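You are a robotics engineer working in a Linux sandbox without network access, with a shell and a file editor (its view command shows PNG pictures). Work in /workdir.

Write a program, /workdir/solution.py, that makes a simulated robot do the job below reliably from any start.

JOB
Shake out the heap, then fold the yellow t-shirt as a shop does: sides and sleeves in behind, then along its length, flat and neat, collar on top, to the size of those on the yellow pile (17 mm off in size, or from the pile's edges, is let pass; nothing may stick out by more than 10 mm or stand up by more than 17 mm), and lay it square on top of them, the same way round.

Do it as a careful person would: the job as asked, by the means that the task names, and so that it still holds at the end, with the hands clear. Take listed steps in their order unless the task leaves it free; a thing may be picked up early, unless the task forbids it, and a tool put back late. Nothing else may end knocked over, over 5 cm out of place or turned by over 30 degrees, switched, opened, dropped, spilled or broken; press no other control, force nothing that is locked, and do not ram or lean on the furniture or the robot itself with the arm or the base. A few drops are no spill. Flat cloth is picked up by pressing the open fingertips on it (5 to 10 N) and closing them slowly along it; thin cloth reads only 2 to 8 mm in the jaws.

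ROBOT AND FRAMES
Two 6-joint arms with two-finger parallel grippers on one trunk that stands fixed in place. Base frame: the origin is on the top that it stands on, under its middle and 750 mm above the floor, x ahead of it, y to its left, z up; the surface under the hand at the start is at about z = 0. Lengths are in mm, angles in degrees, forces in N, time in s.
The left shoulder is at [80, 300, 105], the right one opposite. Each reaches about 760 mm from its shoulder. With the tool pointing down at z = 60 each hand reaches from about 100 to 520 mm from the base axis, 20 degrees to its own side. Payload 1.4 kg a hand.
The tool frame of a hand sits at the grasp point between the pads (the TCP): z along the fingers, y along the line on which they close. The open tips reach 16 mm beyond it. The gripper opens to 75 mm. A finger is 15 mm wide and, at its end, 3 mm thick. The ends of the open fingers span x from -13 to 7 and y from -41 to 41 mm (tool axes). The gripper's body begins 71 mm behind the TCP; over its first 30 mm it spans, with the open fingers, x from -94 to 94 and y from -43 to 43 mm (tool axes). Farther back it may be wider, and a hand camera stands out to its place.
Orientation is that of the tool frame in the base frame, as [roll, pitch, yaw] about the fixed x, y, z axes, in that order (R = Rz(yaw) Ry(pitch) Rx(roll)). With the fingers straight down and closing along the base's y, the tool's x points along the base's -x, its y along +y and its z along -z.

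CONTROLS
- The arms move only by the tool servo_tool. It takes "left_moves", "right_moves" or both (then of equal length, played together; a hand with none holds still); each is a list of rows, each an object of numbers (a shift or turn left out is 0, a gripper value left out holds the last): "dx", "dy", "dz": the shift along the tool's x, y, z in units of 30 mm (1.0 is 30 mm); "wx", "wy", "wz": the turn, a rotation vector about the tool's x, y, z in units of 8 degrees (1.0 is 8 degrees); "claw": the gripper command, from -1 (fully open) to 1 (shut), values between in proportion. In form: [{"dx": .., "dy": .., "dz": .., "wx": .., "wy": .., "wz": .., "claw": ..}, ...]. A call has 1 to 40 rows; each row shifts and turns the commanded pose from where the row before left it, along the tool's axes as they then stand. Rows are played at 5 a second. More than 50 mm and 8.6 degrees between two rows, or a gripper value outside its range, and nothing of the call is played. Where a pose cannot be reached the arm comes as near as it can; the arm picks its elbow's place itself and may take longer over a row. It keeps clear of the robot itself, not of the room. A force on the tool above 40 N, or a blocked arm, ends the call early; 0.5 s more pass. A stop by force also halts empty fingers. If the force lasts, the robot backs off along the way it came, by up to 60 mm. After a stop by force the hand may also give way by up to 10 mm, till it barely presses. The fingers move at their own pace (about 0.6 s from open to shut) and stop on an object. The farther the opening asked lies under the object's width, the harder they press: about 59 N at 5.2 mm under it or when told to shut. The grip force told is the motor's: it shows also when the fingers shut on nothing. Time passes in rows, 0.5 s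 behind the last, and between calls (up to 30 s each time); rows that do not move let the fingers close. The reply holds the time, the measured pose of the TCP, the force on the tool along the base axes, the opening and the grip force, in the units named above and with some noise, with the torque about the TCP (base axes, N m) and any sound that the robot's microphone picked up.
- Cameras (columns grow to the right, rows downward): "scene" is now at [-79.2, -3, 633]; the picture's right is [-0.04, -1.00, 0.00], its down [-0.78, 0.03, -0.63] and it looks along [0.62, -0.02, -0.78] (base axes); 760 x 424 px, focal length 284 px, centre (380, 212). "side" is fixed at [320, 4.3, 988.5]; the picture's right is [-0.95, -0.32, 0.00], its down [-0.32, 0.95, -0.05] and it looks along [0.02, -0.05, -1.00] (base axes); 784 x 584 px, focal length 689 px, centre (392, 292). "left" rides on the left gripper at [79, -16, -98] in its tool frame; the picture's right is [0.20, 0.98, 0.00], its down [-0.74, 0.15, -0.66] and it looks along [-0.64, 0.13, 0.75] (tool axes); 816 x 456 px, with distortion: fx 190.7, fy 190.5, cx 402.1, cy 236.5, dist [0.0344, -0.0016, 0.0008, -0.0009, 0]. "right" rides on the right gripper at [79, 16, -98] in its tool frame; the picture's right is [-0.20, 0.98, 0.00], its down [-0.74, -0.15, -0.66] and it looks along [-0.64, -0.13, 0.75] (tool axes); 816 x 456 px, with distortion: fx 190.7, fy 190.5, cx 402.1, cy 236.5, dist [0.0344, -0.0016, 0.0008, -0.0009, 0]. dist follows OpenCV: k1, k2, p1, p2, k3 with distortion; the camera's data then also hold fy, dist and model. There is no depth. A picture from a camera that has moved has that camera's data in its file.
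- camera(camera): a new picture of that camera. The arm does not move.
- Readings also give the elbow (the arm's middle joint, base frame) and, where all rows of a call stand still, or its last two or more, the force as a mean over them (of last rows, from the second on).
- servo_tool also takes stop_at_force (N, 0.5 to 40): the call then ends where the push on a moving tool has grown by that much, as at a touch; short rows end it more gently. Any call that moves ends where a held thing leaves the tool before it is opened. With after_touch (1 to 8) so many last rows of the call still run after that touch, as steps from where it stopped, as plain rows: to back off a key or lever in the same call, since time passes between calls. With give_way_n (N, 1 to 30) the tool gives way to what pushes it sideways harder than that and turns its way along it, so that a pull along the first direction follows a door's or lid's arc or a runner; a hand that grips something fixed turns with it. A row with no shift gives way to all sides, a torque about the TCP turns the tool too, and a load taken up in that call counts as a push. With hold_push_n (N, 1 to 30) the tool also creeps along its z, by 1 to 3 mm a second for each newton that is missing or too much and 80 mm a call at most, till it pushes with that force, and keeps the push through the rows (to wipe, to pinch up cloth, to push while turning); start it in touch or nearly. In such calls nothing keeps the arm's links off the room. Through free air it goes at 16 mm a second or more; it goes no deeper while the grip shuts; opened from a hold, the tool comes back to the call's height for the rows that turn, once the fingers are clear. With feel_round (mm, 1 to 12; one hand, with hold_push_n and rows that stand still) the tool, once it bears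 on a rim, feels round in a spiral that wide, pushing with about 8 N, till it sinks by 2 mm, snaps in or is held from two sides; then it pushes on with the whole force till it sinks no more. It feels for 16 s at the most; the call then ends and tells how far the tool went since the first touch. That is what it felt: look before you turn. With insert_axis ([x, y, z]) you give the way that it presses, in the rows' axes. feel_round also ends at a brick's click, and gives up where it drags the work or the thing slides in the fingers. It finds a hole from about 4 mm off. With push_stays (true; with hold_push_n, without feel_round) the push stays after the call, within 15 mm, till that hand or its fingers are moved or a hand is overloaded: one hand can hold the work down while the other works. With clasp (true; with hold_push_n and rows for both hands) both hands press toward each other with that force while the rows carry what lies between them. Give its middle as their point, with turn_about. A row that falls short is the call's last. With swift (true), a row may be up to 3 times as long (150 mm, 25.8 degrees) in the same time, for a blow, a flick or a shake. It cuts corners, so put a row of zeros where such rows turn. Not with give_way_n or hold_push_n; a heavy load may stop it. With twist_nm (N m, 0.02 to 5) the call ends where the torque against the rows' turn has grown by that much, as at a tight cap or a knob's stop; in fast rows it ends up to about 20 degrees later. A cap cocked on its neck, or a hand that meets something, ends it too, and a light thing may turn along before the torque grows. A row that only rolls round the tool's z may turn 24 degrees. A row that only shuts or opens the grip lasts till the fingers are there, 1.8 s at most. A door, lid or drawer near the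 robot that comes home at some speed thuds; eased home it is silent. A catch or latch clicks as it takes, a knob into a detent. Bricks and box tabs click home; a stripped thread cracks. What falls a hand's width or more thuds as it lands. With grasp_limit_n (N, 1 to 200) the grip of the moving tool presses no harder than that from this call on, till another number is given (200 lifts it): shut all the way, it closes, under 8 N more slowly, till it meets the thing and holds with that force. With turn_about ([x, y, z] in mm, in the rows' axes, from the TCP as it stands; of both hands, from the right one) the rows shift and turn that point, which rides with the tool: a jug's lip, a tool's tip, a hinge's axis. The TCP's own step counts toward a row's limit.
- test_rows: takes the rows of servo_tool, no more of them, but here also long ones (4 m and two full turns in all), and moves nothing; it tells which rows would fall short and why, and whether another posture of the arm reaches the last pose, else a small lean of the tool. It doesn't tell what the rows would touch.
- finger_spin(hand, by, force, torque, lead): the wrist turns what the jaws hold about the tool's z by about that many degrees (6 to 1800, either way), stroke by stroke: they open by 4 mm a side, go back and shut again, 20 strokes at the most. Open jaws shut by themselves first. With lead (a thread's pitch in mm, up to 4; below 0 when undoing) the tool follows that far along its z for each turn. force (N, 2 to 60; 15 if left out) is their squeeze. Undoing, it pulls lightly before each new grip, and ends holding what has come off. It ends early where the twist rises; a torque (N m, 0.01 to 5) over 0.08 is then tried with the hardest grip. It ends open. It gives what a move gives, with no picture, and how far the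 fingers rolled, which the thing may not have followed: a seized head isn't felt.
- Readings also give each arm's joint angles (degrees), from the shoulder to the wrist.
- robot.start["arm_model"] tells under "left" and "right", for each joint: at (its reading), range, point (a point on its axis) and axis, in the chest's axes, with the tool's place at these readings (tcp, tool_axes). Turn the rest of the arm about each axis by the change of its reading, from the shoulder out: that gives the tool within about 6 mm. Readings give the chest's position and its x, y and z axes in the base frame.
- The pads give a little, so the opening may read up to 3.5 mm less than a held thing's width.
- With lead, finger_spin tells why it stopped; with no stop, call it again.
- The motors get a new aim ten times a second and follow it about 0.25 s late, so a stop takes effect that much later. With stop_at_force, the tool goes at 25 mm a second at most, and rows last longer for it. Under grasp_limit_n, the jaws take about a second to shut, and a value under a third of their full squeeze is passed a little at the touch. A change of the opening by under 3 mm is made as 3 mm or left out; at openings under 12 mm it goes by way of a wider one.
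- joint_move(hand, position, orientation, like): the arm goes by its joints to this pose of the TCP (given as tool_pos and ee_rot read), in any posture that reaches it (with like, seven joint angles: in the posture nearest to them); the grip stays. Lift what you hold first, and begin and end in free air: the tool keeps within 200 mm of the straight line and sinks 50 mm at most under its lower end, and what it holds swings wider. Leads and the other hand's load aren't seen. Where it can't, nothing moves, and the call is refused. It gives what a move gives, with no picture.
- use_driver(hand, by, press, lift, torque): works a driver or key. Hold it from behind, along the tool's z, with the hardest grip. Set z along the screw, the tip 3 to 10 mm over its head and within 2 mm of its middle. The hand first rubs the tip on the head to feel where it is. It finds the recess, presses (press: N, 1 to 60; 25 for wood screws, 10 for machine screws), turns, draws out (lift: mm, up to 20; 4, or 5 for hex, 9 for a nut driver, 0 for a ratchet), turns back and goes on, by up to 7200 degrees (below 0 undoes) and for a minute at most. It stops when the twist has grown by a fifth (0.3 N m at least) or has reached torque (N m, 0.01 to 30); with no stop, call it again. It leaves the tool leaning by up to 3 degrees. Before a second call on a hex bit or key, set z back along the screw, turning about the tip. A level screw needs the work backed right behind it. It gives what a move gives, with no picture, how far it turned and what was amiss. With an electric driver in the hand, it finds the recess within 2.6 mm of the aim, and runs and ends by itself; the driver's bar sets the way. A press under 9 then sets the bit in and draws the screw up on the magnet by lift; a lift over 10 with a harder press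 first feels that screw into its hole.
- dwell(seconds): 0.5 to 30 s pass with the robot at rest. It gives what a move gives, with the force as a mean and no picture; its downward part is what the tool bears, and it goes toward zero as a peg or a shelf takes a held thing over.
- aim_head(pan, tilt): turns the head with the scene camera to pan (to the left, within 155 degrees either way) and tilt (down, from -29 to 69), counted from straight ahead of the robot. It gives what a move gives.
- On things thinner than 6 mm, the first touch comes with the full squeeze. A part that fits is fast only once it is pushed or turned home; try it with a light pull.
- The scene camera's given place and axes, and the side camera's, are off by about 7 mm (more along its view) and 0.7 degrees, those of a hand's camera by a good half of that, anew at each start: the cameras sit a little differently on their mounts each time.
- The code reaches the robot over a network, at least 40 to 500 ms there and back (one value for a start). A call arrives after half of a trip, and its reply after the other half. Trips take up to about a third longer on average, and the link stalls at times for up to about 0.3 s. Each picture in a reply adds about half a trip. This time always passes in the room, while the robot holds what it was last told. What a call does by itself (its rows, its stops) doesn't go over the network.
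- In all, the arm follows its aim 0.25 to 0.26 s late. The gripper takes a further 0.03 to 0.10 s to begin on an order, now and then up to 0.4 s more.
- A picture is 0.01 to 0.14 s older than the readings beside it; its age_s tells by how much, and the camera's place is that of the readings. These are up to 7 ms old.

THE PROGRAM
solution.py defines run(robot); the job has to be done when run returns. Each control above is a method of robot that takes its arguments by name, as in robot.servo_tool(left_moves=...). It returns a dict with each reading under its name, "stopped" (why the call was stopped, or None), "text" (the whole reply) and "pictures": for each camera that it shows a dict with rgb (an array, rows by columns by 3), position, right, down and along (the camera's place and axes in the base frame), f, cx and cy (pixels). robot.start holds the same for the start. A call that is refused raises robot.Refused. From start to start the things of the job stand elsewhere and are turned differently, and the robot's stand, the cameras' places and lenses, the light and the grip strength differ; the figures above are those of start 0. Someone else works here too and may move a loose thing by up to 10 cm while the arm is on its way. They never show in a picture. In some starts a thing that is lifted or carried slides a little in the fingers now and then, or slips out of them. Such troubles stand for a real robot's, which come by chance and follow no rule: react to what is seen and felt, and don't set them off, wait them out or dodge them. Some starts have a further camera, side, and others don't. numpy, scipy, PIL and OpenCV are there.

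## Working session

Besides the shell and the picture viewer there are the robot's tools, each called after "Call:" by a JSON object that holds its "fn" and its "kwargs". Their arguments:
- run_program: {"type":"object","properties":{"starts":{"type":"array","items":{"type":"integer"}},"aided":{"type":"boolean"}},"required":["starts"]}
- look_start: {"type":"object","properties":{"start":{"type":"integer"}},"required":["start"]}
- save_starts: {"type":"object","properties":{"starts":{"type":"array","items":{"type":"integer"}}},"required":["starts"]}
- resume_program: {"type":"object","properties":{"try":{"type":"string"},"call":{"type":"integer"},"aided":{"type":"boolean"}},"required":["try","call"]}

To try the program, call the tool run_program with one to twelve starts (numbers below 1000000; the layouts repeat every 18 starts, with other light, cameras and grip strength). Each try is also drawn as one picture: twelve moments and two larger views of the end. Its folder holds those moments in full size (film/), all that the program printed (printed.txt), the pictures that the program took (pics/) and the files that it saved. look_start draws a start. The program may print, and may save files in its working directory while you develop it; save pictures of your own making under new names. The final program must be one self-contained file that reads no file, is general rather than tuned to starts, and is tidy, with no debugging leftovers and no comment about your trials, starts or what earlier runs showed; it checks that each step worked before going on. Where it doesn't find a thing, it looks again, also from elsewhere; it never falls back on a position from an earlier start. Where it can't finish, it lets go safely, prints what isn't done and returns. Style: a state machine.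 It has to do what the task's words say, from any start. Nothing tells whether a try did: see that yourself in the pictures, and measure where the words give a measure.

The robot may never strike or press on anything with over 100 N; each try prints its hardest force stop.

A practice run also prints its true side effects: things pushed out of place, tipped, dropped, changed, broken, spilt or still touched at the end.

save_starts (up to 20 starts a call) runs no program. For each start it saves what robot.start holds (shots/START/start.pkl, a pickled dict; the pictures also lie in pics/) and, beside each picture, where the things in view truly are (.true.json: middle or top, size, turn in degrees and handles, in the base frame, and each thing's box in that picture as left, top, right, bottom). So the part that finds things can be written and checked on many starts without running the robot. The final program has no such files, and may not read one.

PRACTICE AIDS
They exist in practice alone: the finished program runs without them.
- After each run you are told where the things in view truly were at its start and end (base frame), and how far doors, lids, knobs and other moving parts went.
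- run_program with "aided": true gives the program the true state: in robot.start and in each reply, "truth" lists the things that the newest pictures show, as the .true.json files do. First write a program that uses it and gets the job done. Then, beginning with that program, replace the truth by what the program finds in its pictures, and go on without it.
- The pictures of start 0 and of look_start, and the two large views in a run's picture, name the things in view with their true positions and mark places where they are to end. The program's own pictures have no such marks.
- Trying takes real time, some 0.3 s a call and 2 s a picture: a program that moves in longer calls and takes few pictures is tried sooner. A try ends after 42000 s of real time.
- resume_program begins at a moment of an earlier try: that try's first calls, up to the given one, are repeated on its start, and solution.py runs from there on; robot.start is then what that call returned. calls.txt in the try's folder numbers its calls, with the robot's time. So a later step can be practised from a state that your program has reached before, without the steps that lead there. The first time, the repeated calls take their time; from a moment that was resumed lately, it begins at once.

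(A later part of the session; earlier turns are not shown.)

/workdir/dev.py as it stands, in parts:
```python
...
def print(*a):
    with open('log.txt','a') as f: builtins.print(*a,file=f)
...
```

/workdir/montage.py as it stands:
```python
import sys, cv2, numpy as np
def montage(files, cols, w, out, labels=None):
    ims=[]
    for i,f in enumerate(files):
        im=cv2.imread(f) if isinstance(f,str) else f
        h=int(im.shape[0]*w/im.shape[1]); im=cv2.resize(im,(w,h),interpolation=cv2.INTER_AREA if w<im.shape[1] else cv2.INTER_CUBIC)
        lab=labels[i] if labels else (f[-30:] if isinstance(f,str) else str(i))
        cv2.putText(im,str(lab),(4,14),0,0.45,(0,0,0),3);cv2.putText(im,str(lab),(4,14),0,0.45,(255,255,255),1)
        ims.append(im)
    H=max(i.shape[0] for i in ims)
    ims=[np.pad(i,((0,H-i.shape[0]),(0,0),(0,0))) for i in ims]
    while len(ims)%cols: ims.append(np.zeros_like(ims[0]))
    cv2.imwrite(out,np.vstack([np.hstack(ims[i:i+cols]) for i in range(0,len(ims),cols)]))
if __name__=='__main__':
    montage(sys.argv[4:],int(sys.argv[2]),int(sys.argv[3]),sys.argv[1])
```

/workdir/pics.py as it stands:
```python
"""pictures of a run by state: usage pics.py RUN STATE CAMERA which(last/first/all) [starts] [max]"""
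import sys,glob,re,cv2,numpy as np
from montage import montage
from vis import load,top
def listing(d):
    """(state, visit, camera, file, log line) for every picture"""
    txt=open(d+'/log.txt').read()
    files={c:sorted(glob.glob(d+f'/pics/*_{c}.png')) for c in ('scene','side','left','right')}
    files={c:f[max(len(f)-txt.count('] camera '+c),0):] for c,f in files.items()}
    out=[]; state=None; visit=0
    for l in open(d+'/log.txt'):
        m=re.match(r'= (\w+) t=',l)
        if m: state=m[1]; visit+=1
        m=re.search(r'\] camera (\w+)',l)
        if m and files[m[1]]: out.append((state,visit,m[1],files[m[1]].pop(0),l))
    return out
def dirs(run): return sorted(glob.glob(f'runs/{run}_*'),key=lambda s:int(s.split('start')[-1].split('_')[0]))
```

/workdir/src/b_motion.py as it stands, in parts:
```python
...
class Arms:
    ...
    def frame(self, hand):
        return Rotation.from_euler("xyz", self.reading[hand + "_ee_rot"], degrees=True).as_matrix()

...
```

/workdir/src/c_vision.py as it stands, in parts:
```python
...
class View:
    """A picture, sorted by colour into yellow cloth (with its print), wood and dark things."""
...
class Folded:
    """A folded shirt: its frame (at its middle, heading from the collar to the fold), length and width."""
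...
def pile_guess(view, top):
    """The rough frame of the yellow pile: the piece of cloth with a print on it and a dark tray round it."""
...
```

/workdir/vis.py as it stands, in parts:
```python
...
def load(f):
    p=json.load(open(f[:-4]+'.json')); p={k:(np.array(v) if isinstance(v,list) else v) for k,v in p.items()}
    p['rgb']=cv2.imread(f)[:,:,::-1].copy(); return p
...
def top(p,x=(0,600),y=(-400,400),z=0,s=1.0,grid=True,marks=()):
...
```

View /workdir/v/a.png

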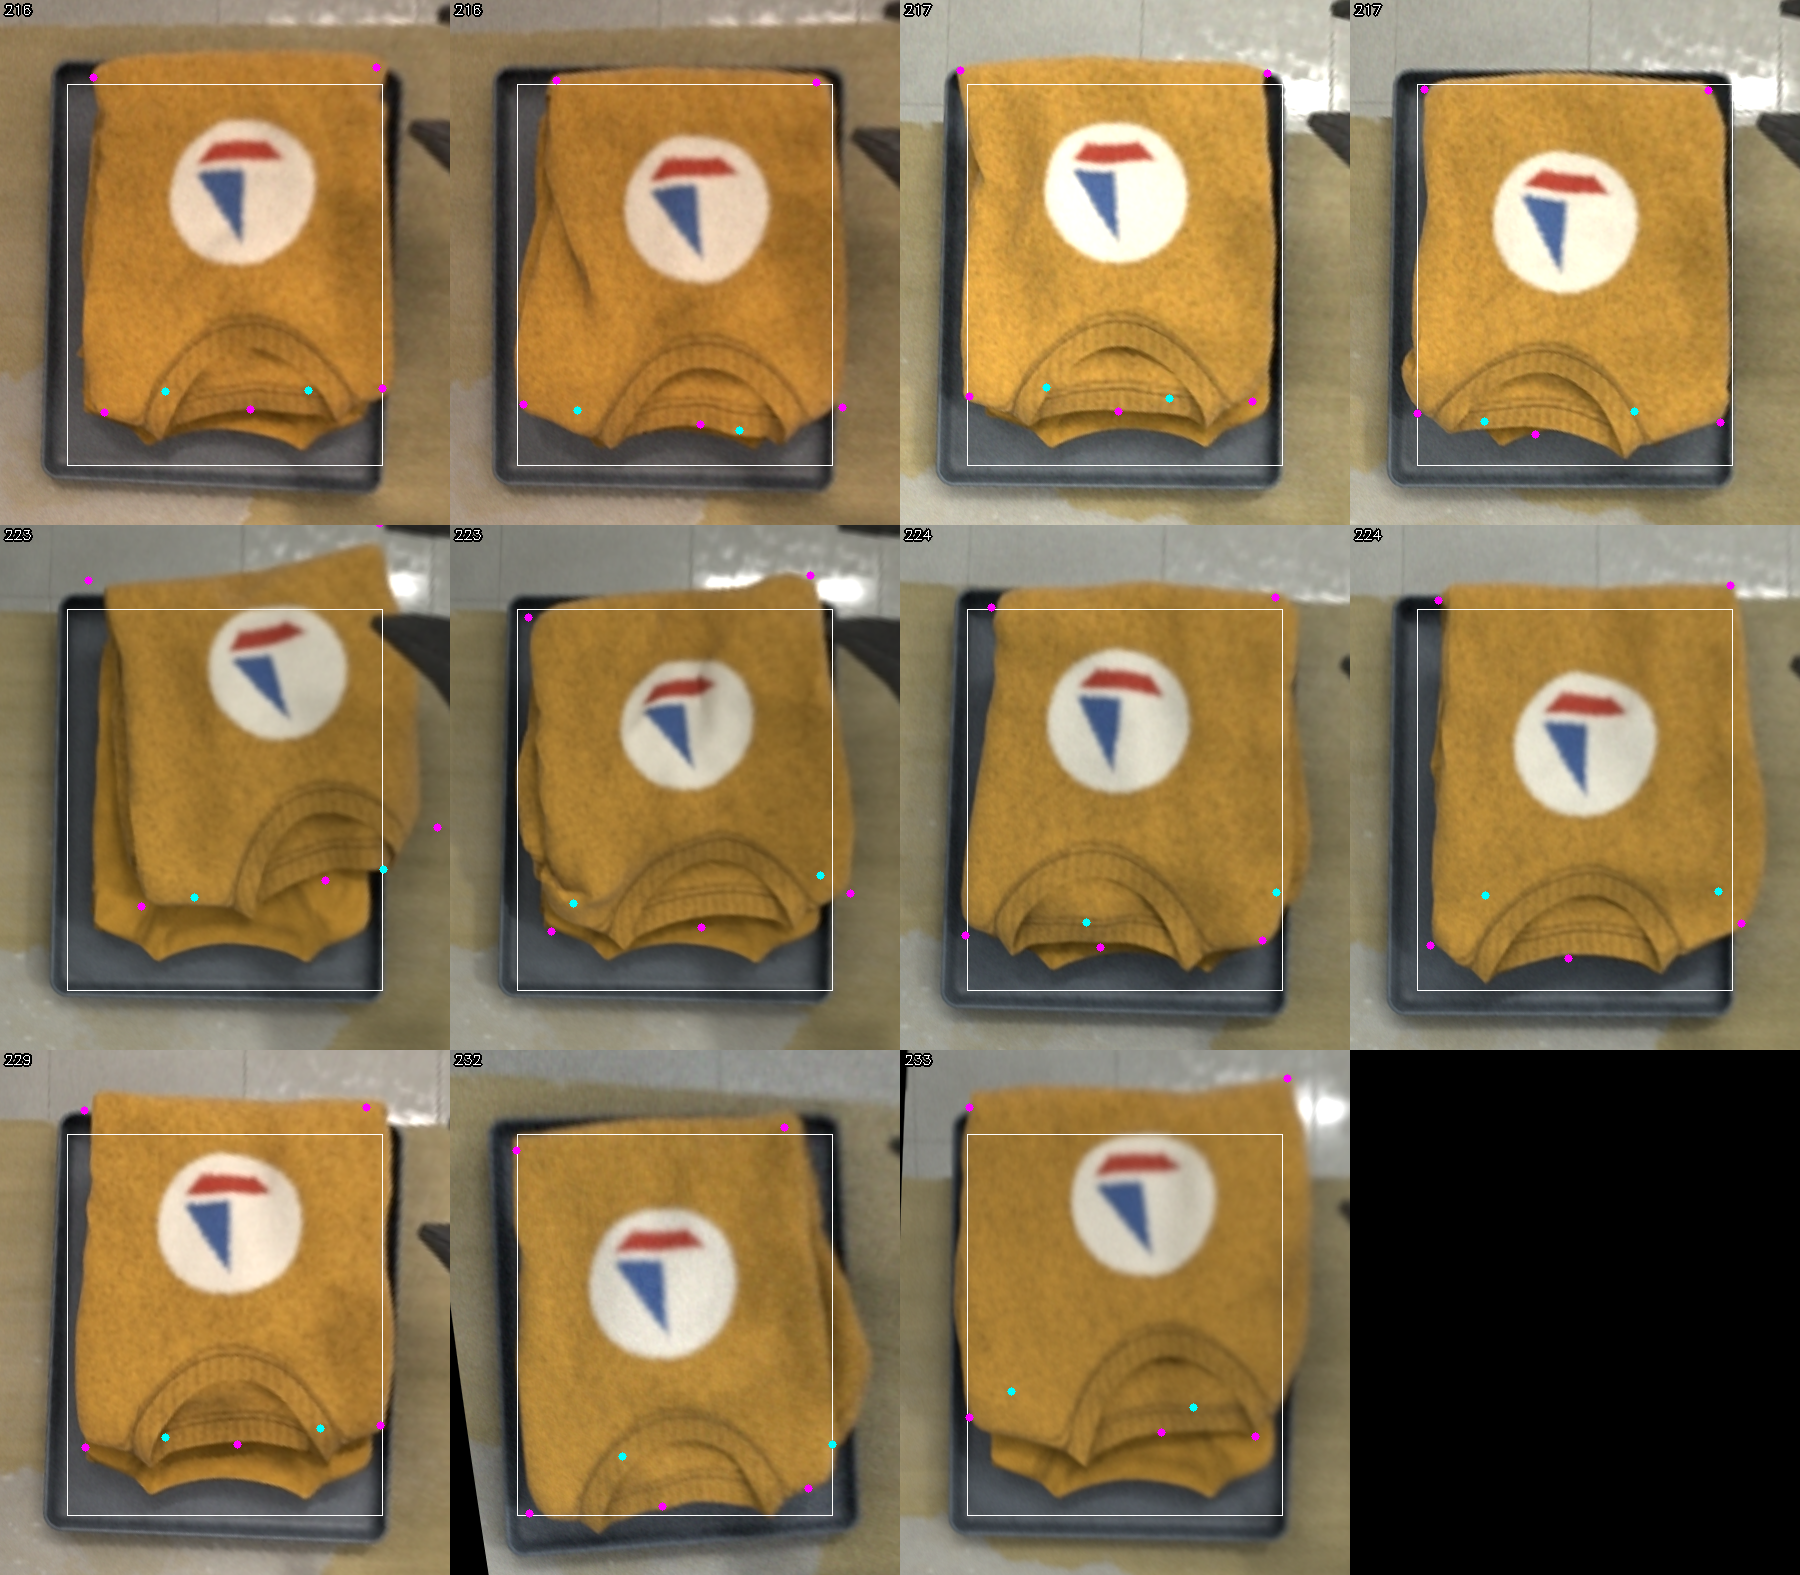

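```bash
cd /workdir && ls runs/067_start223/pics | head -8; cat > /tmp/hem.py <<'EOF'
import sys,glob,json,re,numpy as np
for run in sys.argv[1:]:
  for d in sorted(glob.glob(f'runs/{run}_start*')):
    L=open(d+'/log.txt').read().split('\n')
    for i,l in enumerate(L):
        if l.startswith(('= check_stack','= check_folded','= fold_length')):
            T=[json.loads(x.split('TRUTH ')[1]) for x in L[i:i+7] if 'TRUTH' in x]
            s=T[0]; c=np.array(s['corners'])[:,:2]; m=c.mean(0); e=c[np.argsort(c[:,0])]; ax=e[2:].mean(0)-e[:2].mean(0); ax/=np.linalg.norm(ax); R=np.array([ax,[-ax[1],ax[0]]]).T
            f=lambda P:np.round(np.c_[(np.array(P)[...,:2]-m)@R,np.array(P)[...,2]]).astype(int).tolist()
            print(d[-3:],l[2:14],'corners',f(s['corners']),'hem',f(s['own_corners'][:2]),'cuffs',f(s['own_corners'][2:]),'top',s['top_z'])
EOF
python /tmp/hem.py 067 | sed 's/, /,/g'
```

```text
000_left.json
000_left.png
000_right.json
000_right.png
000_scene.json
000_scene.png
000_side.json
000_side.png
216 fold_length  corners [[-205,81,5],[-208,-81,10],[203,-83,13],[209,83,20]] hem [[-206,-34,12],[-198,20,17]] cuffs [[119,-9,20],[125,52,17]] top 32.0
216 check_folded corners [[-108,83,16],[-103,-83,22],[109,-84,10],[101,84,7]] hem [[113,-30,2],[104,19,2]] cuffs [[-4,-15,20],[2,47,13]] top 32.0
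216 check_stack  corners [[-103,84,61],[-94,-84,59],[99,-85,57],[98,85,62]] hem [[-93,-40,54],[-92,46,53]] cuffs [[-21,-13,55],[-6,52,57]] top 74.0
216 fold_length  corners [[-206,76,9],[-211,-76,8],[208,-87,6],[210,87,9]] hem [[-206,-24,17],[-200,20,23]] cuffs [[161,-7,11],[130,-3,28]] top 46.0
216 check_folded corners [[-108,83,11],[-104,-83,15],[109,-77,10],[103,77,2]] hem [[108,-11,2],[98,8,2]] cuffs [[29,-16,5],[5,-1,20]] top 35.0
216 check_stack  corners [[-97,96,62],[-97,-96,41],[97,-78,61],[97,78,62]] hem [[-112,-34,56],[-101,63,50]] cuffs [[-68,-16,60],[-31,0,55]] top 77.0
217 fold_length  corners [[-200,79,3],[-200,-79,9],[191,-86,-7],[209,86,-2]] hem [[-199,-17,19],[-200,19,20]] cuffs [[112,21,30],[152,33,33]] top 39.0
217 check_folded corners [[-105,92,13],[-100,-92,12],[103,-77,9],[102,77,16]] hem [[107,-13,2],[100,16,2]] cuffs [[-25,22,19],[20,31,18]] top 35.0
217 check_stack  corners [[-97,85,65],[-99,-85,48],[98,-92,61],[98,92,62]] hem [[-97,-35,55],[-92,39,60]] cuffs [[11,16,52],[-26,25,54]] top 79.0
217 fold_length  corners [[-197,69,8],[-194,-69,4],[187,-92,0],[203,92,-9]] hem [[-186,-10,28],[-195,12,14]] cuffs [[167,66,14],[148,2,10]] top 33.0
217 check_folded corners [[-98,92,10],[-100,-92,19],[97,-74,12],[101,74,6]] hem [[92,-13,4],[106,7,2]] cuffs [[34,69,11],[15,-1,8]] top 34.0
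217 check_stack  corners [[-95,91,52],[-102,-91,55],[97,-85,57],[100,85,54]] hem [[-95,-39,51],[-100,51,50]] cuffs [[-34,83,63],[-46,0,62]] top 83.0
220 fold_length  corners [[-203,75,2],[-204,-75,15],[194,-85,14],[213,85,7]] hem [[-201,-13,20],[-200,21,15]] cuffs [[148,70,5],[145,-10,18]] top 36.0
220 check_folded corners [[-93,70,16],[-107,-70,17],[97,-80,16],[103,80,8]] hem [[98,-13,5],[113,17,4]] cuffs [[39,66,5],[26,-16,11]] top 42.0
223 fold_length  corners [[-201,83,10],[-206,-83,3],[197,-92,-5],[210,92,-5]] hem [[-205,-28,13],[-193,9,18]] cuffs [[165,23,9],[139,23,25]] top 34.0
223 check_folded corners [[-105,93,15],[-105,-93,19],[109,-77,7],[101,77,9]] hem [[111,-32,2],[93,11,2]] cuffs [[29,18,5],[7,24,20]] top 34.0
223 check_stack  corners [[-104,92,60],[-88,-92,23],[98,-89,37],[94,89,51]] hem [[-107,-55,46],[-104,59,53]] cuffs [[-74,21,60],[-23,30,54]] top 73.0
223 fold_length  corners [[-192,77,5],[-201,-77,7],[199,-87,2],[193,87,-10]] hem [[-195,-48,14],[-182,3,18]] cuffs [[176,6,9],[159,-57,19]] top 40.0
223 check_folded corners [[-97,90,10],[-107,-90,17],[108,-70,6],[96,70,13]] hem [[110,-52,-5],[88,-4,2]] cuffs [[33,-3,5],[10,-67,11]] top 37.0
223 check_stack  corners [[-98,90,51],[-93,-90,51],[99,-86,57],[91,86,68]] hem [[-81,-74,49],[-82,76,53]] cuffs [[-48,-9,52],[-18,-55,60]] top 78.0
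224 fold_length  corners [[-206,-76,11],[202,-85,12],[215,85,7],[-212,76,3]] hem [[-195,-7,17],[-203,20,17]] cuffs [[157,4,19],[102,-62,33]] top 34.0
224 check_folded corners [[-106,92,15],[-99,-92,19],[97,-78,4],[108,78,10]] hem [[97,-20,3],[107,14,2]] cuffs [[31,14,9],[-2,-56,21]] top 33.0
224 check_stack  corners [[-97,-89,63],[109,-85,61],[93,85,60],[-104,89,51]] hem [[-68,-96,58],[-93,17,55]] cuffs [[-51,3,55],[-18,-73,55]] top 76.0
224 fold_length  corners [[-209,-78,12],[190,-80,15],[227,80,3],[-207,78,8]] hem [[-206,-26,17],[-205,20,13]] cuffs [[148,71,18],[146,19,24]] top 38.0
224 check_folded corners [[-100,86,10],[-99,-86,10],[96,-88,16],[103,88,5]] hem [[109,-35,7],[92,12,4]] cuffs [[44,63,9],[39,10,7]] top 34.0
224 check_stack  corners [[-109,94,49],[-96,-94,55],[107,-88,56],[98,88,56]] hem [[-77,-80,49],[-79,60,51]] cuffs [[-40,65,65],[-53,5,55]] top 77.0
225 fold_length  corners [[-207,76,11],[-208,-76,11],[201,-74,6],[214,74,5]] hem [[-202,-40,9],[-200,19,12]] cuffs [[152,78,22],[102,13,21]] top 46.0
226 fold_length  corners [[-207,75,14],[-203,-75,11],[211,-85,6],[198,85,7]] hem [[-201,-15,21],[-203,18,13]] cuffs [[152,36,6],[158,-48,13]] top 33.0
226 check_folded corners [[-102,85,16],[-110,-85,20],[104,-68,6],[108,68,12]] hem [[81,8,7],[96,12,4]] cuffs [[19,33,5],[24,-45,9]] top 39.0
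229 fold_length  corners [[-203,-72,4],[205,-92,12],[208,92,11],[-211,72,12]] hem [[-196,-23,18],[-197,12,22]] cuffs [[155,7,21],[158,-50,15]] top 34.0
229 check_folded corners [[-96,-87,7],[101,-76,7],[104,76,14],[-109,87,14]] hem [[122,-16,2],[92,24,2]] cuffs [[30,15,11],[30,-43,9]] top 40.0
229 check_stack  corners [[-103,89,57],[-94,-89,56],[97,-84,59],[99,84,68]] hem [[-95,-53,49],[-98,40,50]] cuffs [[-52,8,54],[-37,-42,67]] top 79.0
232 fold_length  corners [[-208,76,11],[-211,-76,4],[204,-83,11],[215,83,4]] hem [[-204,-27,25],[-190,7,27]] cuffs [[108,-23,15],[124,27,24]] top 40.0
232 check_folded corners [[-98,81,15],[-103,-81,19],[105,-83,8],[96,83,14]] hem [[107,-30,2],[105,18,2]] cuffs [[-16,-23,10],[5,22,16]] top 38.0
232 check_stack  corners [[-112,84,47],[-106,-84,56],[112,-80,65],[106,80,62]] hem [[-80,-99,48],[-81,27,50]] cuffs [[-12,-30,56],[-22,26,60]] top 78.0
233 fold_length  corners [[-202,75,11],[-198,-75,2],[189,-104,-7],[211,104,3]] hem [[-186,-12,36],[-186,22,16]] cuffs [[169,1,8],[148,-64,5]] top 36.0
233 check_folded corners [[-81,95,24],[-103,-95,29],[102,-89,7],[82,89,10]] hem [[99,-30,2],[101,8,17]] cuffs [[25,-13,6],[2,-78,5]] top 43.0
233 check_stack  corners [[-99,86,57],[-102,-86,49],[113,-95,50],[87,95,56]] hem [[-86,-48,55],[-82,62,54]] cuffs [[-34,-27,55],[2,-75,69]] top 76.0
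```

```bash
cd /workdir && cat > /tmp/sv2.py <<'EOF'
import sys; sys.path.insert(0,'/workdir')
from pics import *
ims=[];lab=[]
for a in sys.argv[2].split(','):
    n,k=(a+':0').split(':')[:2]; A=listing(f'runs/{sys.argv[1]}_start{n}')
    vis=sorted({e[1] for e in A if e[0]=='stack'})[int(k)]
    S=[e for e in A if e[0]=='check_folded' and e[2]=='side' and e[1]<vis][-1:]+[e for e in A if e[1]==vis and e[2]=='side']+[e for e in A if e[1]==vis+1 and e[2]=='scene']
    for j,e in enumerate(S):
        box=((220,580),(-180,180),15) if j==0 else ((200,560),(-410,-50),62)
        ims.append(np.clip(top(load(e[3]),*box,0.9,False)*1.25,0,255).astype(np.uint8)); lab.append(a+e[0])
montage(ims,5,400,'v/a.png',lab)
EOF
python /tmp/sv2.py 067 223,233,232,224:1
```

```text
(no output)
```

View /workdir/v/a.png

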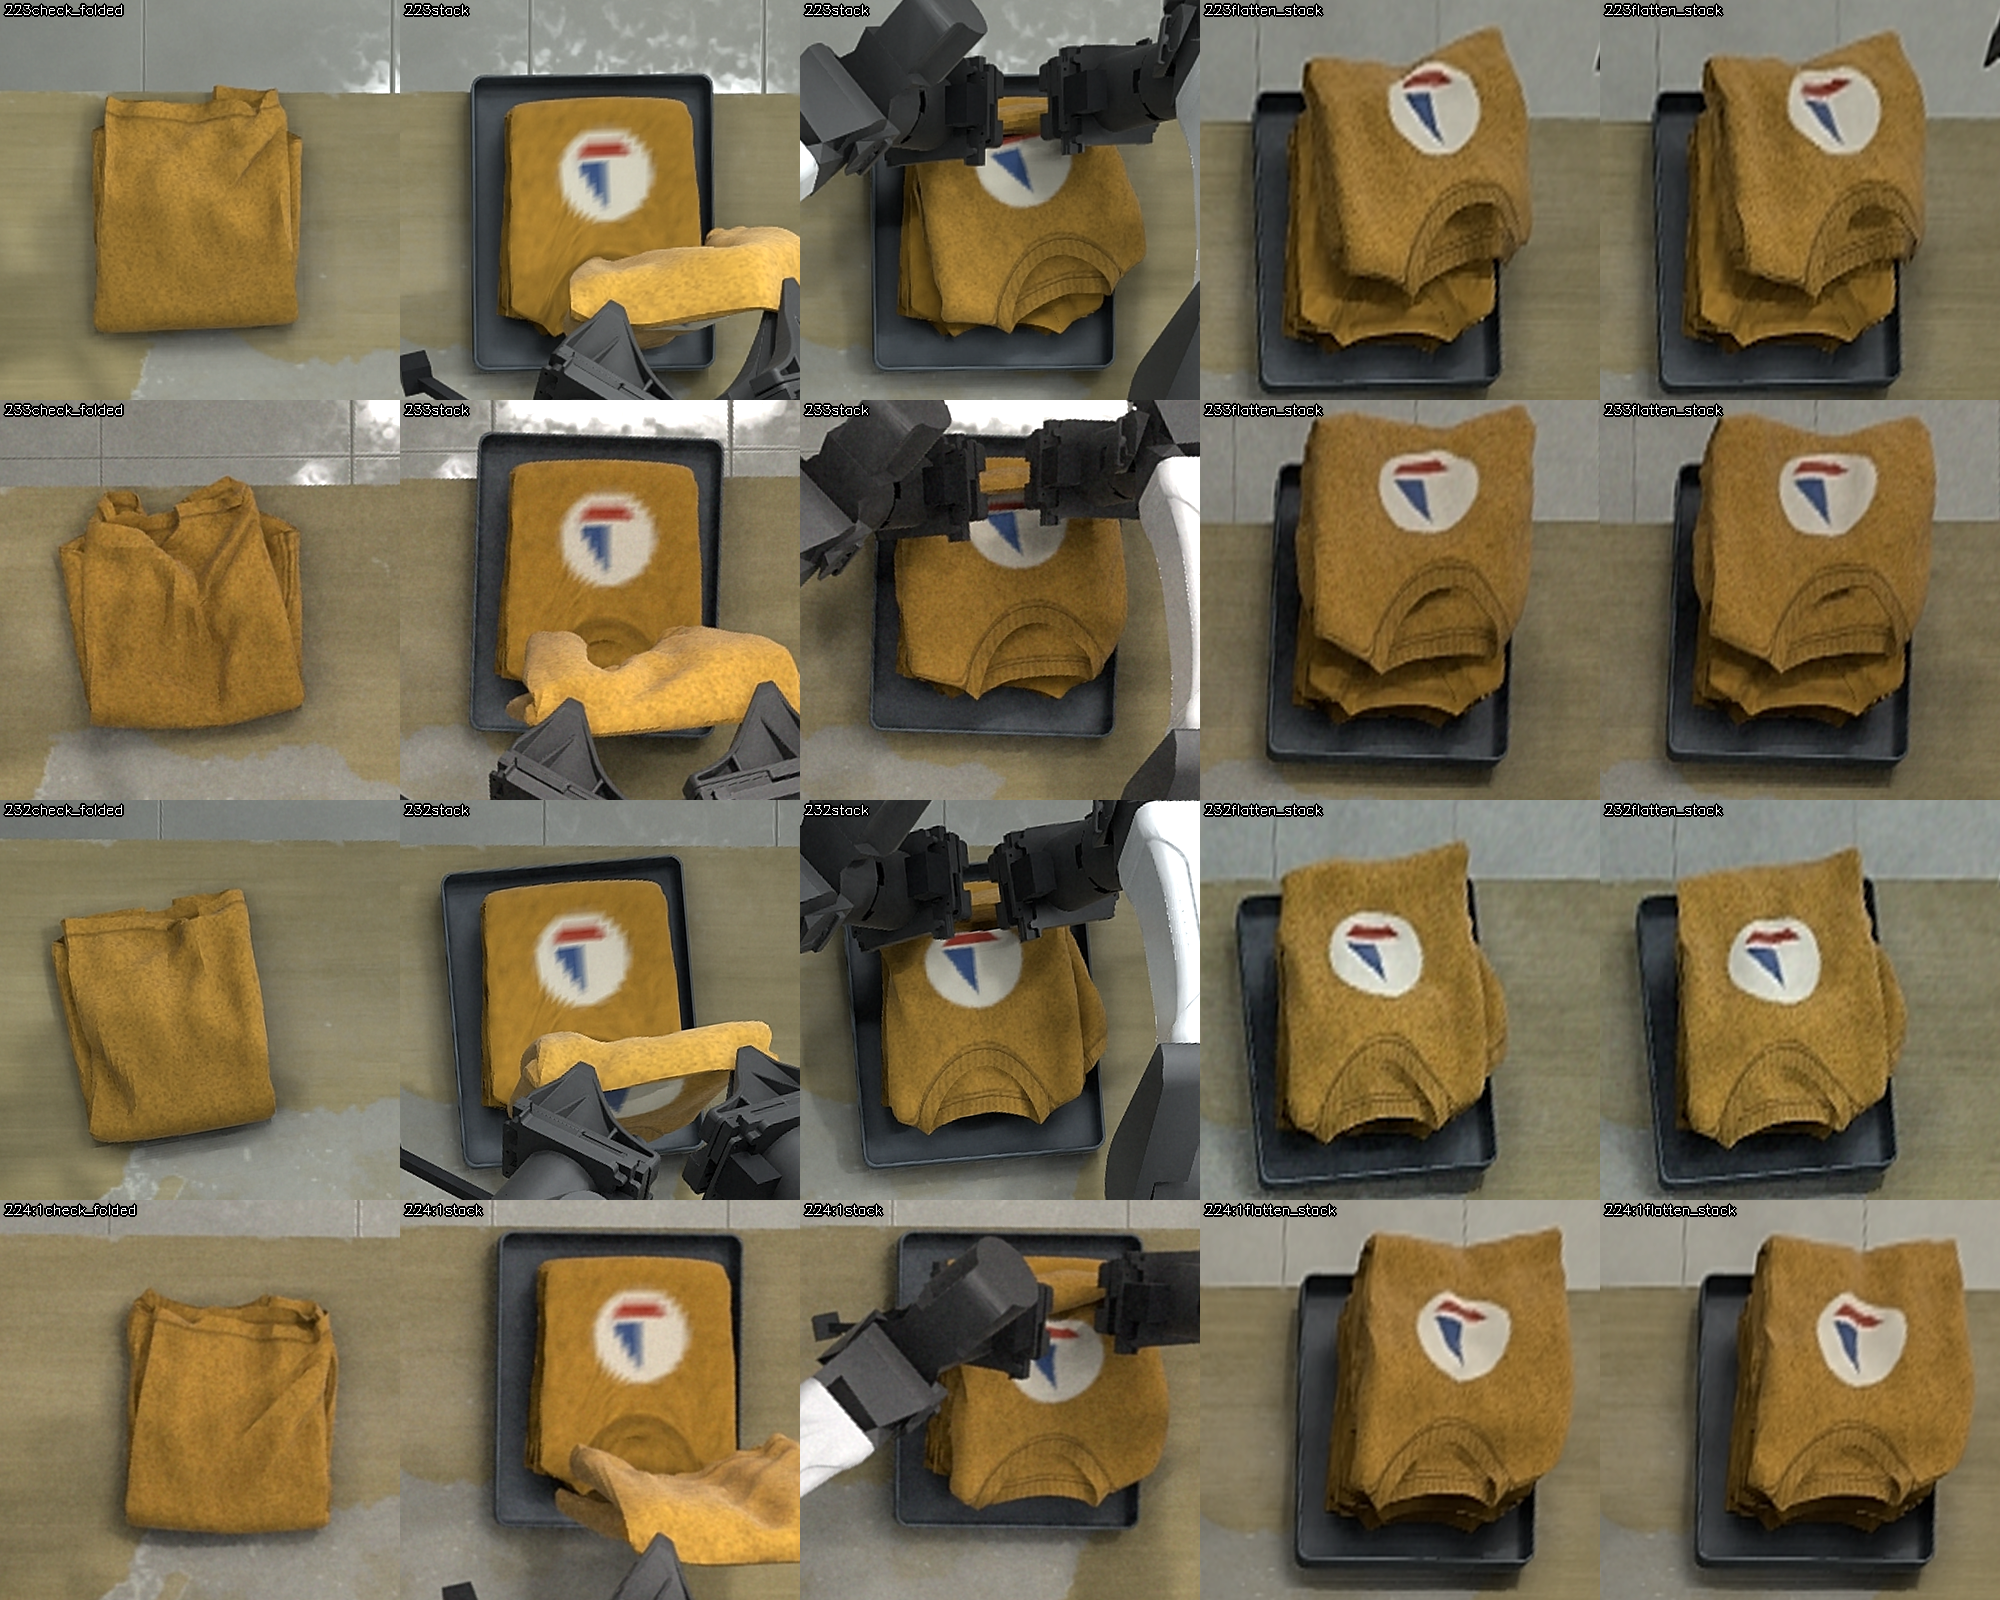

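```bash
cd /workdir && awk '/^= fetch_tray/,/^= clear_pile/' runs/067_start226/log.txt | grep -v "aim_head\|camera" | cut -c1-170 | head -48; grep "TRUTH" runs/067_start226/log.txt | grep -v '"yellow' | cut -c1-150| head -3; echo; awk '/^= fetch_tray/,/^= sight/' runs/067_start232/log.txt | grep -v "aim_head\|camera" | cut -c1-170; sed -n 1,30p runs/067_start233/log.txt | cut -c1-220
```

```text
= fetch_tray t=712.5 #386
 #387 [7993s t=714.6]    | l5 [271,324,402] e[-59,4,172] a[26,2,4] F[0,-1,-3] g22.3/0 | r5 [273,-314,393] e[-57,6,163] a[26,-2,-4] F[-1,-2,-1] g43.9/0
 #390 [7997s t=719.7]    | r12 [319,-518,67] e[49,-198,-333] a[62,-6,-5] F[-2,2,-1] g21.8/0
 #392 [7998s t=721.4]    | r4 [319,-519,24] e[3,-1,-46] a[1,16,6] F[0,-1,1] g21.8/0
 #393 [8000s t=722.4]    | r2 [316,-514,20] e[0,5,-5] a[1,16,6] F[-3,2,0] g8.7/23
 #394 [8004s t=725.1]    | r10 [401,-362,20] e[85,151,-4] a[1,16,6] F[-2,0,0] g5.8/28
 #395 [8005s t=726.1]    | r2 [394,-351,21] e[2,0,-5] a[0,16,0] F[5,-3,0] g5.8/28
 #396 [8007s t=727.8]    | r5 [393,-369,146] e[10,-29,120] a[0,16,0] F[0,0,-2] g15.6/0
= fetch_tray t=727.8 #396
 #397 [8008s t=729.9]    | l7 [270,324,402] e[0,4,2] a[62,6,5] F[0,-1,0] g22.3/0 | r7 [273,-319,395] e[-119,52,245] a[10,16,0] F[1,2,2] g15.6/0
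 #400 [8012s t=734.0]    | r9 [394,-370,66] e[124,-50,-334] a[62,-6,-5] F[1,0,2] g21.8/0
 #402 [8014s t=735.7]    | r4 [391,-354,22] e[-1,17,-48] a[-2,16,8] F[0,-1,1] g21.8/0
 #403 [8015s t=736.7]    | r2 [391,-350,22] e[2,3,-3] a[-2,16,8] F[5,-3,2] g7.0/26
 #404 [8016s t=737.5]    | r1 [390,-338,23] e[2,9,-2] a[-2,16,8] F[4,-2,2] g6.5/24
 #405 [8017s t=738.4]    | r1 [390,-336,23] e[1,-3,-3] a[0,16,0] F[3,-2,2] g6.3/23
 #406 [8019s t=740.0]    | r5 [391,-351,143] e[3,-24,117] a[0,16,0] F[-4,4,-2] g16.3/0
= fetch_tray t=740.0 #406
 #407 [8020s t=742.1]    | l7 [271,324,402] e[1,4,2] a[62,6,5] F[0,-1,-1] g22.3/0 | r7 [272,-317,396] e[-117,36,246] a[10,16,0] F[-1,-2,-3] g16.3/0
 #409 [8023s t=744.8]    | r9 [396,-356,64] e[126,-36,-336] a[62,-6,-5] F[-3,1,0] g22.3/0
 #411 [8025s t=746.5]    | r4 [392,-337,22] e[-2,19,-48] a[-3,16,9] F[0,0,2] g22.3/0
 #412 [8026s t=747.6]    | r2 [391,-334,20] e[1,2,-5] a[-3,16,9] F[4,-1,0] g7.7/22
 #413 [8028s t=748.7]    | r2 [391,-336,22] e[2,-6,-4] a[-3,16,9] F[3,0,2] g3.9/28
 #414 [8030s t=750.1]    | r1 [390,-334,21] e[1,-3,-5] a[0,16,0] F[2,0,2] g4.2/26
 #415 [8032s t=751.8]    | r5 [390,-349,143] e[4,-22,117] a[0,16,0] F[-4,1,-2] g16.3/0
= fetch_tray t=751.8 #415
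 #416 [8033s t=753.8]    | l7 [271,324,402] e[1,4,2] a[62,6,5] F[1,-1,0] g22.3/0 | r7 [273,-316,395] e[-115,35,245] a[10,16,0] F[0,2,4] g16.3/0
 #418 [8035s t=756.6]    | r9 [389,-353,65] e[119,-33,-335] a[62,-6,-5] F[0,-1,0] g22.3/0
 #420 [8037s t=758.3]    | r4 [386,-336,22] e[-1,19,-48] a[-2,16,8] F[1,0,2] g22.3/0
 #421 [8038s t=759.3]    | r2 [385,-332,19] e[1,4,-6] a[-2,16,8] F[-1,-1,0] g7.8/23
 #422 [8040s t=760.1]    | r1 [389,-334,19] e[6,-4,-6] a[-2,16,8] F[4,0,2] g7.5/21
 #423 [8041s t=761.0]    | r1 [389,-332,19] e[0,-1,-7] a[0,16,0] F[1,-1,2] g7.5/22
 #424 [8042s t=762.6]    | r5 [390,-350,144] e[0,-22,118] a[0,16,0] F[-1,2,-2] g16.3/0
= fetch_tray t=762.6 #424
 #425 [8043s t=764.8]    | l7 [271,324,403] e[1,4,3] a[62,6,5] F[0,0,0] g22.3/0 | r7 [273,-317,392] e[-117,34,242] a[10,16,0] F[0,2,2] g16.3/0
 #427 [8046s t=767.6]    | r9 [398,-353,66] e[128,-33,-334] a[62,-6,-5] F[-5,1,-1] g22.4/0
 #429 [8048s t=769.3]    | r4 [393,-333,21] e[-3,21,-49] a[-3,16,10] F[1,0,1] g22.4/0
 #430 [8049s t=770.3]    | r2 [393,-329,20] e[1,3,-5] a[-3,16,10] F[-6,-1,1] g7.5/20
 #431 [8051s t=771.4]    | r2 [390,-334,22] e[-1,-7,-3] a[-3,16,10] F[4,0,2] g3.7/29
 #432 [8053s t=772.7]    | r1 [390,-332,22] e[2,-2,-4] a[0,16,0] F[2,0,3] g4.2/28
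 #433 [8054s t=774.4]    | r5 [391,-347,144] e[5,-22,118] a[0,16,0] F[-6,2,-3] g16.3/0
= fetch_tray t=774.4 #433
 #434 [8056s t=776.5]    | l7 [271,324,403] e[1,4,3] a[62,6,5] F[1,0,0] g22.3/0 | r7 [274,-318,395] e[-114,31,245] a[8,16,0] F[-1,-3,-4] g16.3/0
 #436 [8058s t=779.2]    | r9 [392,-353,63] e[122,-33,-337] a[62,-6,-5] F[-4,2,0] g22.3/0
 #438 [8060s t=780.9]    | r4 [387,-332,21] e[-3,20,-49] a[-3,16,10] F[-1,-1,1] g22.3/0
 #439 [8061s t=781.9]    | r2 [387,-328,20] e[1,3,-5] a[-3,16,10] F[2,1,3] g8.2/26
 #440 [8063s t=783.4]    | r2 [389,-332,22] e[4,-7,-3] a[-3,16,10] F[1,1,2] g3.6/28
 #441 [8065s t=784.2]    | r1 [389,-330,22] e[1,-1,-4] a[0,16,0] F[6,-2,1] g3.7/28
 #442 [8066s t=786.0]    | r5 [392,-347,143] e[5,-21,117] a[0,16,0] F[-4,2,-3] g15.6/0
    TRUTH {"name": "folded yellow t-shirt", "centre": [302.0, -391.0, 35.0], "size": [189.0, 229.0, 21.0], "yaw": 94.0, "tilt": 0, "foot_top_z": [25.0
    TRUTH {"name": "folded yellow t-shirt", "centre": [298.0, -387.0, 14.0], "size": [189.0, 229.0, 21.0], "yaw": 92.0, "tilt": 0, "foot_top_z": [2.0,
    TRUTH {"name": "stock tray", "centre": [303.0, -383.0, 11.0], "size": [230.0, 280.0, 22.0], "yaw": 93.0, "tilt": 0, "foot_top_z": [0.0, 22.0]}

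= fetch_tray t=250.0 #132
 #133 [2314s t=252.1]    | l5 [269,319,400] e[-61,-1,170] a[26,2,4] F[-1,0,-3] g21.9/0 | r5 [270,-323,402] e[-60,-3,172] a[26,-2,-4] F[0,2,3] g43.7/0
 #136 [2317s t=256.8]    | r12 [364,-566,70] e[94,-246,-330] a[62,-6,-5] F[1,0,0] g21.6/0
 #138 [2319s t=258.4]    | r4 [361,-556,28] e[-4,8,-42] a[26,29,24] F[3,-5,0] g21.6/0
 #139 [2321s t=259.3]    | r2 [362,-556,26] e[0,0,1] a[21,27,24] F[0,1,-1] g6.4/18
 #140 [2326s t=262.5]    | r13 [397,-341,24] e[38,209,-1] a[19,26,24] F[-5,0,0] g5.3/28
 #141 [2327s t=263.4]    | r2 [389,-331,24] e[1,0,-2] a[0,16,0] F[4,-1,0] g5.3/28
 #142 [2329s t=265.0]    | r5 [386,-352,149] e[7,-32,123] a[0,16,0] F[0,0,-1] g16.1/0
= fetch_tray t=265.0 #142
 #143 [2330s t=266.9]    | l7 [269,319,400] e[-1,-1,0] a[62,6,5] F[0,0,-1] g21.9/0 | r7 [269,-318,403] e[-119,33,253] a[10,16,0] F[0,-2,0] g16.1/0
 #146 [2333s t=270.9]    | r9 [392,-349,71] e[122,-29,-329] a[62,-6,-5] F[1,0,2] g22.3/0
 #148 [2334s t=271.9]    | r1 [386,-323,70] e[-7,26,0] a[-3,16,10] F[-5,1,-2] g22.3/0
 #150 [2337s t=273.3]    | r4 [388,-322,50] e[-1,1,-20] a[-3,16,10] F[0,0,11] g22.3/1
 #151 [2338s t=274.1]    | r1 [386,-320,58] e[-2,1,33] a[-3,16,10] F[-4,1,0] g22.3/0
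 #152 [2340s t=275.4]    | r4 [387,-318,51] e[-1,3,-2] a[-3,16,10] F[3,-4,16] g22.3/0
 #153 [2342s t=276.2]    | r1 [385,-314,60] e[-2,1,34] a[-3,16,10] F[-6,0,0] g22.3/0
 #154 [2344s t=277.6]    | r4 [386,-319,52] e[0,-4,-1] a[-3,16,10] F[3,-1,14] g22.5/2
 #155 [2345s t=278.3]    | r1 [388,-323,58] e[-1,4,33] a[-3,16,10] F[-4,2,0] g22.3/0
= TROUBLE Trouble the fingers do not get down round the tray's rim | line ['slide_tray']
 #156 [2347s t=279.7]    | l3 [269,319,466] e[-1,-1,66] a[62,6,5] F[0,1,-4] g29.9/0 | r3 [390,-325,117] e[1,2,64] a[-3,16,10] F[-1,0,-2] g30.1/0
 #157 [2349s t=281.4]    | l6 [331,317,231] e[61,-3,-234] a[69,7,5] F[0,0,1] g29.9/0 | r6 [329,-320,230] e[-60,6,112] a[2,15,10] F[-1,0,-2] g30.1/0
= fetch_tray t=281.4 #157
 #158 [2350s t=283.0]    | l5 [272,319,398] e[-58,-1,168] a[26,2,4] F[0,1,-4] g29.9/0 | r5 [270,-318,399] e[-60,2,169] a[26,-2,-4] F[0,0,2] g30.1/0
 #161 [2353s t=286.6]    | r9 [381,-346,70] e[111,-26,-330] a[62,-6,-5] F[2,-1,1] g21.4/0
 #163 [2355s t=288.1]    | r4 [380,-332,28] e[0,13,-42] a[-1,16,4] F[-1,0,0] g21.4/0
 #164 [2356s t=289.1]    | r2 [379,-329,25] e[0,1,0] a[-1,16,4] F[-4,-1,1] g5.5/49
 #165 [2358s t=290.4]    | r1 [390,-332,26] e[11,-7,1] a[-1,16,4] F[3,0,1] g3.7/29
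 #166 [2360s t=291.8]    | r1 [390,-328,26] e[-1,-3,0] a[0,16,0] F[4,0,0] g5.1/29
 #167 [2361s t=293.3]    | r5 [390,-345,149] e[-2,-27,123] a[0,16,0] F[-2,1,-2] g16.1/0
= fetch_tray t=293.3 #167
 #168 [2363s t=295.3]    | l7 [271,319,400] e[1,-1,0] a[62,6,5] F[0,0,-2] g29.9/0 | r7 [270,-320,400] e[-121,25,250] a[8,16,0] F[-1,-3,2] g16.1/0
= sight_pile t=296.3 #170
= survey t=0 #0
 #1 [1s t=1.6] aim_head  
 #2 [2s t=] camera scene  [[347,100,1],[326,52,2],[338,-6,1],[292,144,1]] n[323,59,69] open 0.18 top 106.0
 #3 [3s t=4.4] aim_head  
 #4 [4s t=] camera scene  [[347,100,1],[326,52,2],[338,-6,1],[292,144,1]] n[323,59,69] open 0.18 top 106.0
 #5 [5s t=7.2] aim_head  
 #6 [6s t=] camera scene  [[347,100,1],[326,52,2],[338,-6,1],[292,144,1]] n[323,59,69] open 0.18 top 106.0
= park_tray t=7.2 #6
 #7 [9s t=11.1]    | l8 [272,321,399] e[-123,24,286] a[-2,0,0] F[0,0,-4] g75.0/0 | r8 [269,-319,397] e[-129,-22,277] a[-2,0,0] F[1,2,-3] g75.0/0
 #8 [10s t=12.7] aim_head  
 #9 [10s t=] camera scene  [[347,100,1],[326,52,2],[338,-6,1],[292,144,1]] n[323,59,69] open 0.18 top 106.0
 #10 [13s t=16.9]    | r12 [349,-454,70] e[79,-134,-330] a[62,-6,-5] F[1,1,0] g22.0/0
 #11 [14s t=] camera right 
 #12 [15s t=19.5]    | r4 [348,-447,33] e[-2,6,-37] a[-5,15,26] F[1,-2,4] g22.0/0
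 #13 [17s t=20.9]    | r2 [343,-440,36] e[-3,6,11] a[-5,15,26] F[-2,1,7] g0.0/12
= TROUBLE Trouble the fingers hold too little | line ['slide_tray', 'check_grip']
 #14 [19s t=23.0]    | l3 [270,320,465] e[0,0,65] a[62,6,5] F[0,1,4] g29.6/0 | r3 [344,-440,88] e[0,1,63] a[-7,14,26] F[2,-1,0] g30.0/0
 #15 [21s t=25.3]    | l6 [330,319,229] e[60,-1,-236] a[69,7,5] F[1,1,1] g29.6/0 | r6 [330,-319,228] e[-14,122,138] a[-2,12,26] F[2,-2,2] g30.0/0
= park_tray t=25.3 #15
 #16 [22s t=27.6]    | l5 [270,321,398] e[-60,1,168] a[26,2,4] F[1,-3,0] g29.6/0 | r5 [268,-319,399] e[-62,1,169] a[26,-2,-4] F[0,0,-1] g30.0/0
 #17 [23s t=29.2] aim_head  
 #18 [24s t=] camera scene  [[347,100,1],[326,52,2],[338,-6,1],[292,144,1]] n[323,59,69] open 0.18 top 106.0
 #19 [27s t=33.5]    | r12 [347,-450,70] e[77,-130,-330] a[62,-6,-5] F[-1,0,0] g23.0/0
 #20 [28s t=] camera right 
 #21 [29s t=36.0]    | r4 [344,-444,27] e[-4,6,-43] a[-5,15,27] F[-1,0,1] g23.0/0
 #22 [31s t=37.4]    | r2 [340,-438,26] e[-4,5,1] a[-5,15,27] F[2,-2,1] g6.1/0
 #23 [34s t=39.4]    | r5 [306,-514,28] e[-35,-77,3] a[-7,14,27] F[-2,4,1] g5.0/27
 #24 [35s t=40.6]    | r1 [307,-513,28] e[1,-3,2] a[0,16,0] F[4,-5,2] g5.0/26
 #25 [37s t=42.9]    | r7 [306,-530,147] e[-1,-24,121] a[0,16,0] F[-1,3,-3] g16.1/0
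= park_tray t=42.9 #25
```

```bash
cd /workdir && cat > /tmp/tr.py <<'EOF'
import sys; sys.path.insert(0,'/workdir')
from pics import *
for _f in sorted(glob.glob('/workdir/src/[a-c]_*.py')): exec(open(_f).read())
ims=[];lab=[]
for n in sys.argv[2].split(','):
    A=listing(f'runs/{sys.argv[1]}_start{n}')
    for e in [e for e in A if e[0] in sys.argv[3].split(',') and e[2]=='scene'][:int(sys.argv[4])]:
        p=load(e[3]); v=View(p); g=pile_guess(v,46); m=[]; t=''
        if g is not None:
            f=Folded(v,g,(40,22)); m=f.frame.box(f.length/2,f.width/2); t=f'{np.round(f.frame.origin)} {f.frame.heading:.0f}'
        ims.append(top(p,(130,580),(-580,-60),30,1.0,True,m)); lab.append(n+e[4][:5]+t)
montage(ims,6,330,'v/a.png',lab)
EOF
python /tmp/tr.py 067 226,232 fetch_tray,return_tray 10
```

```text
(no output)
```

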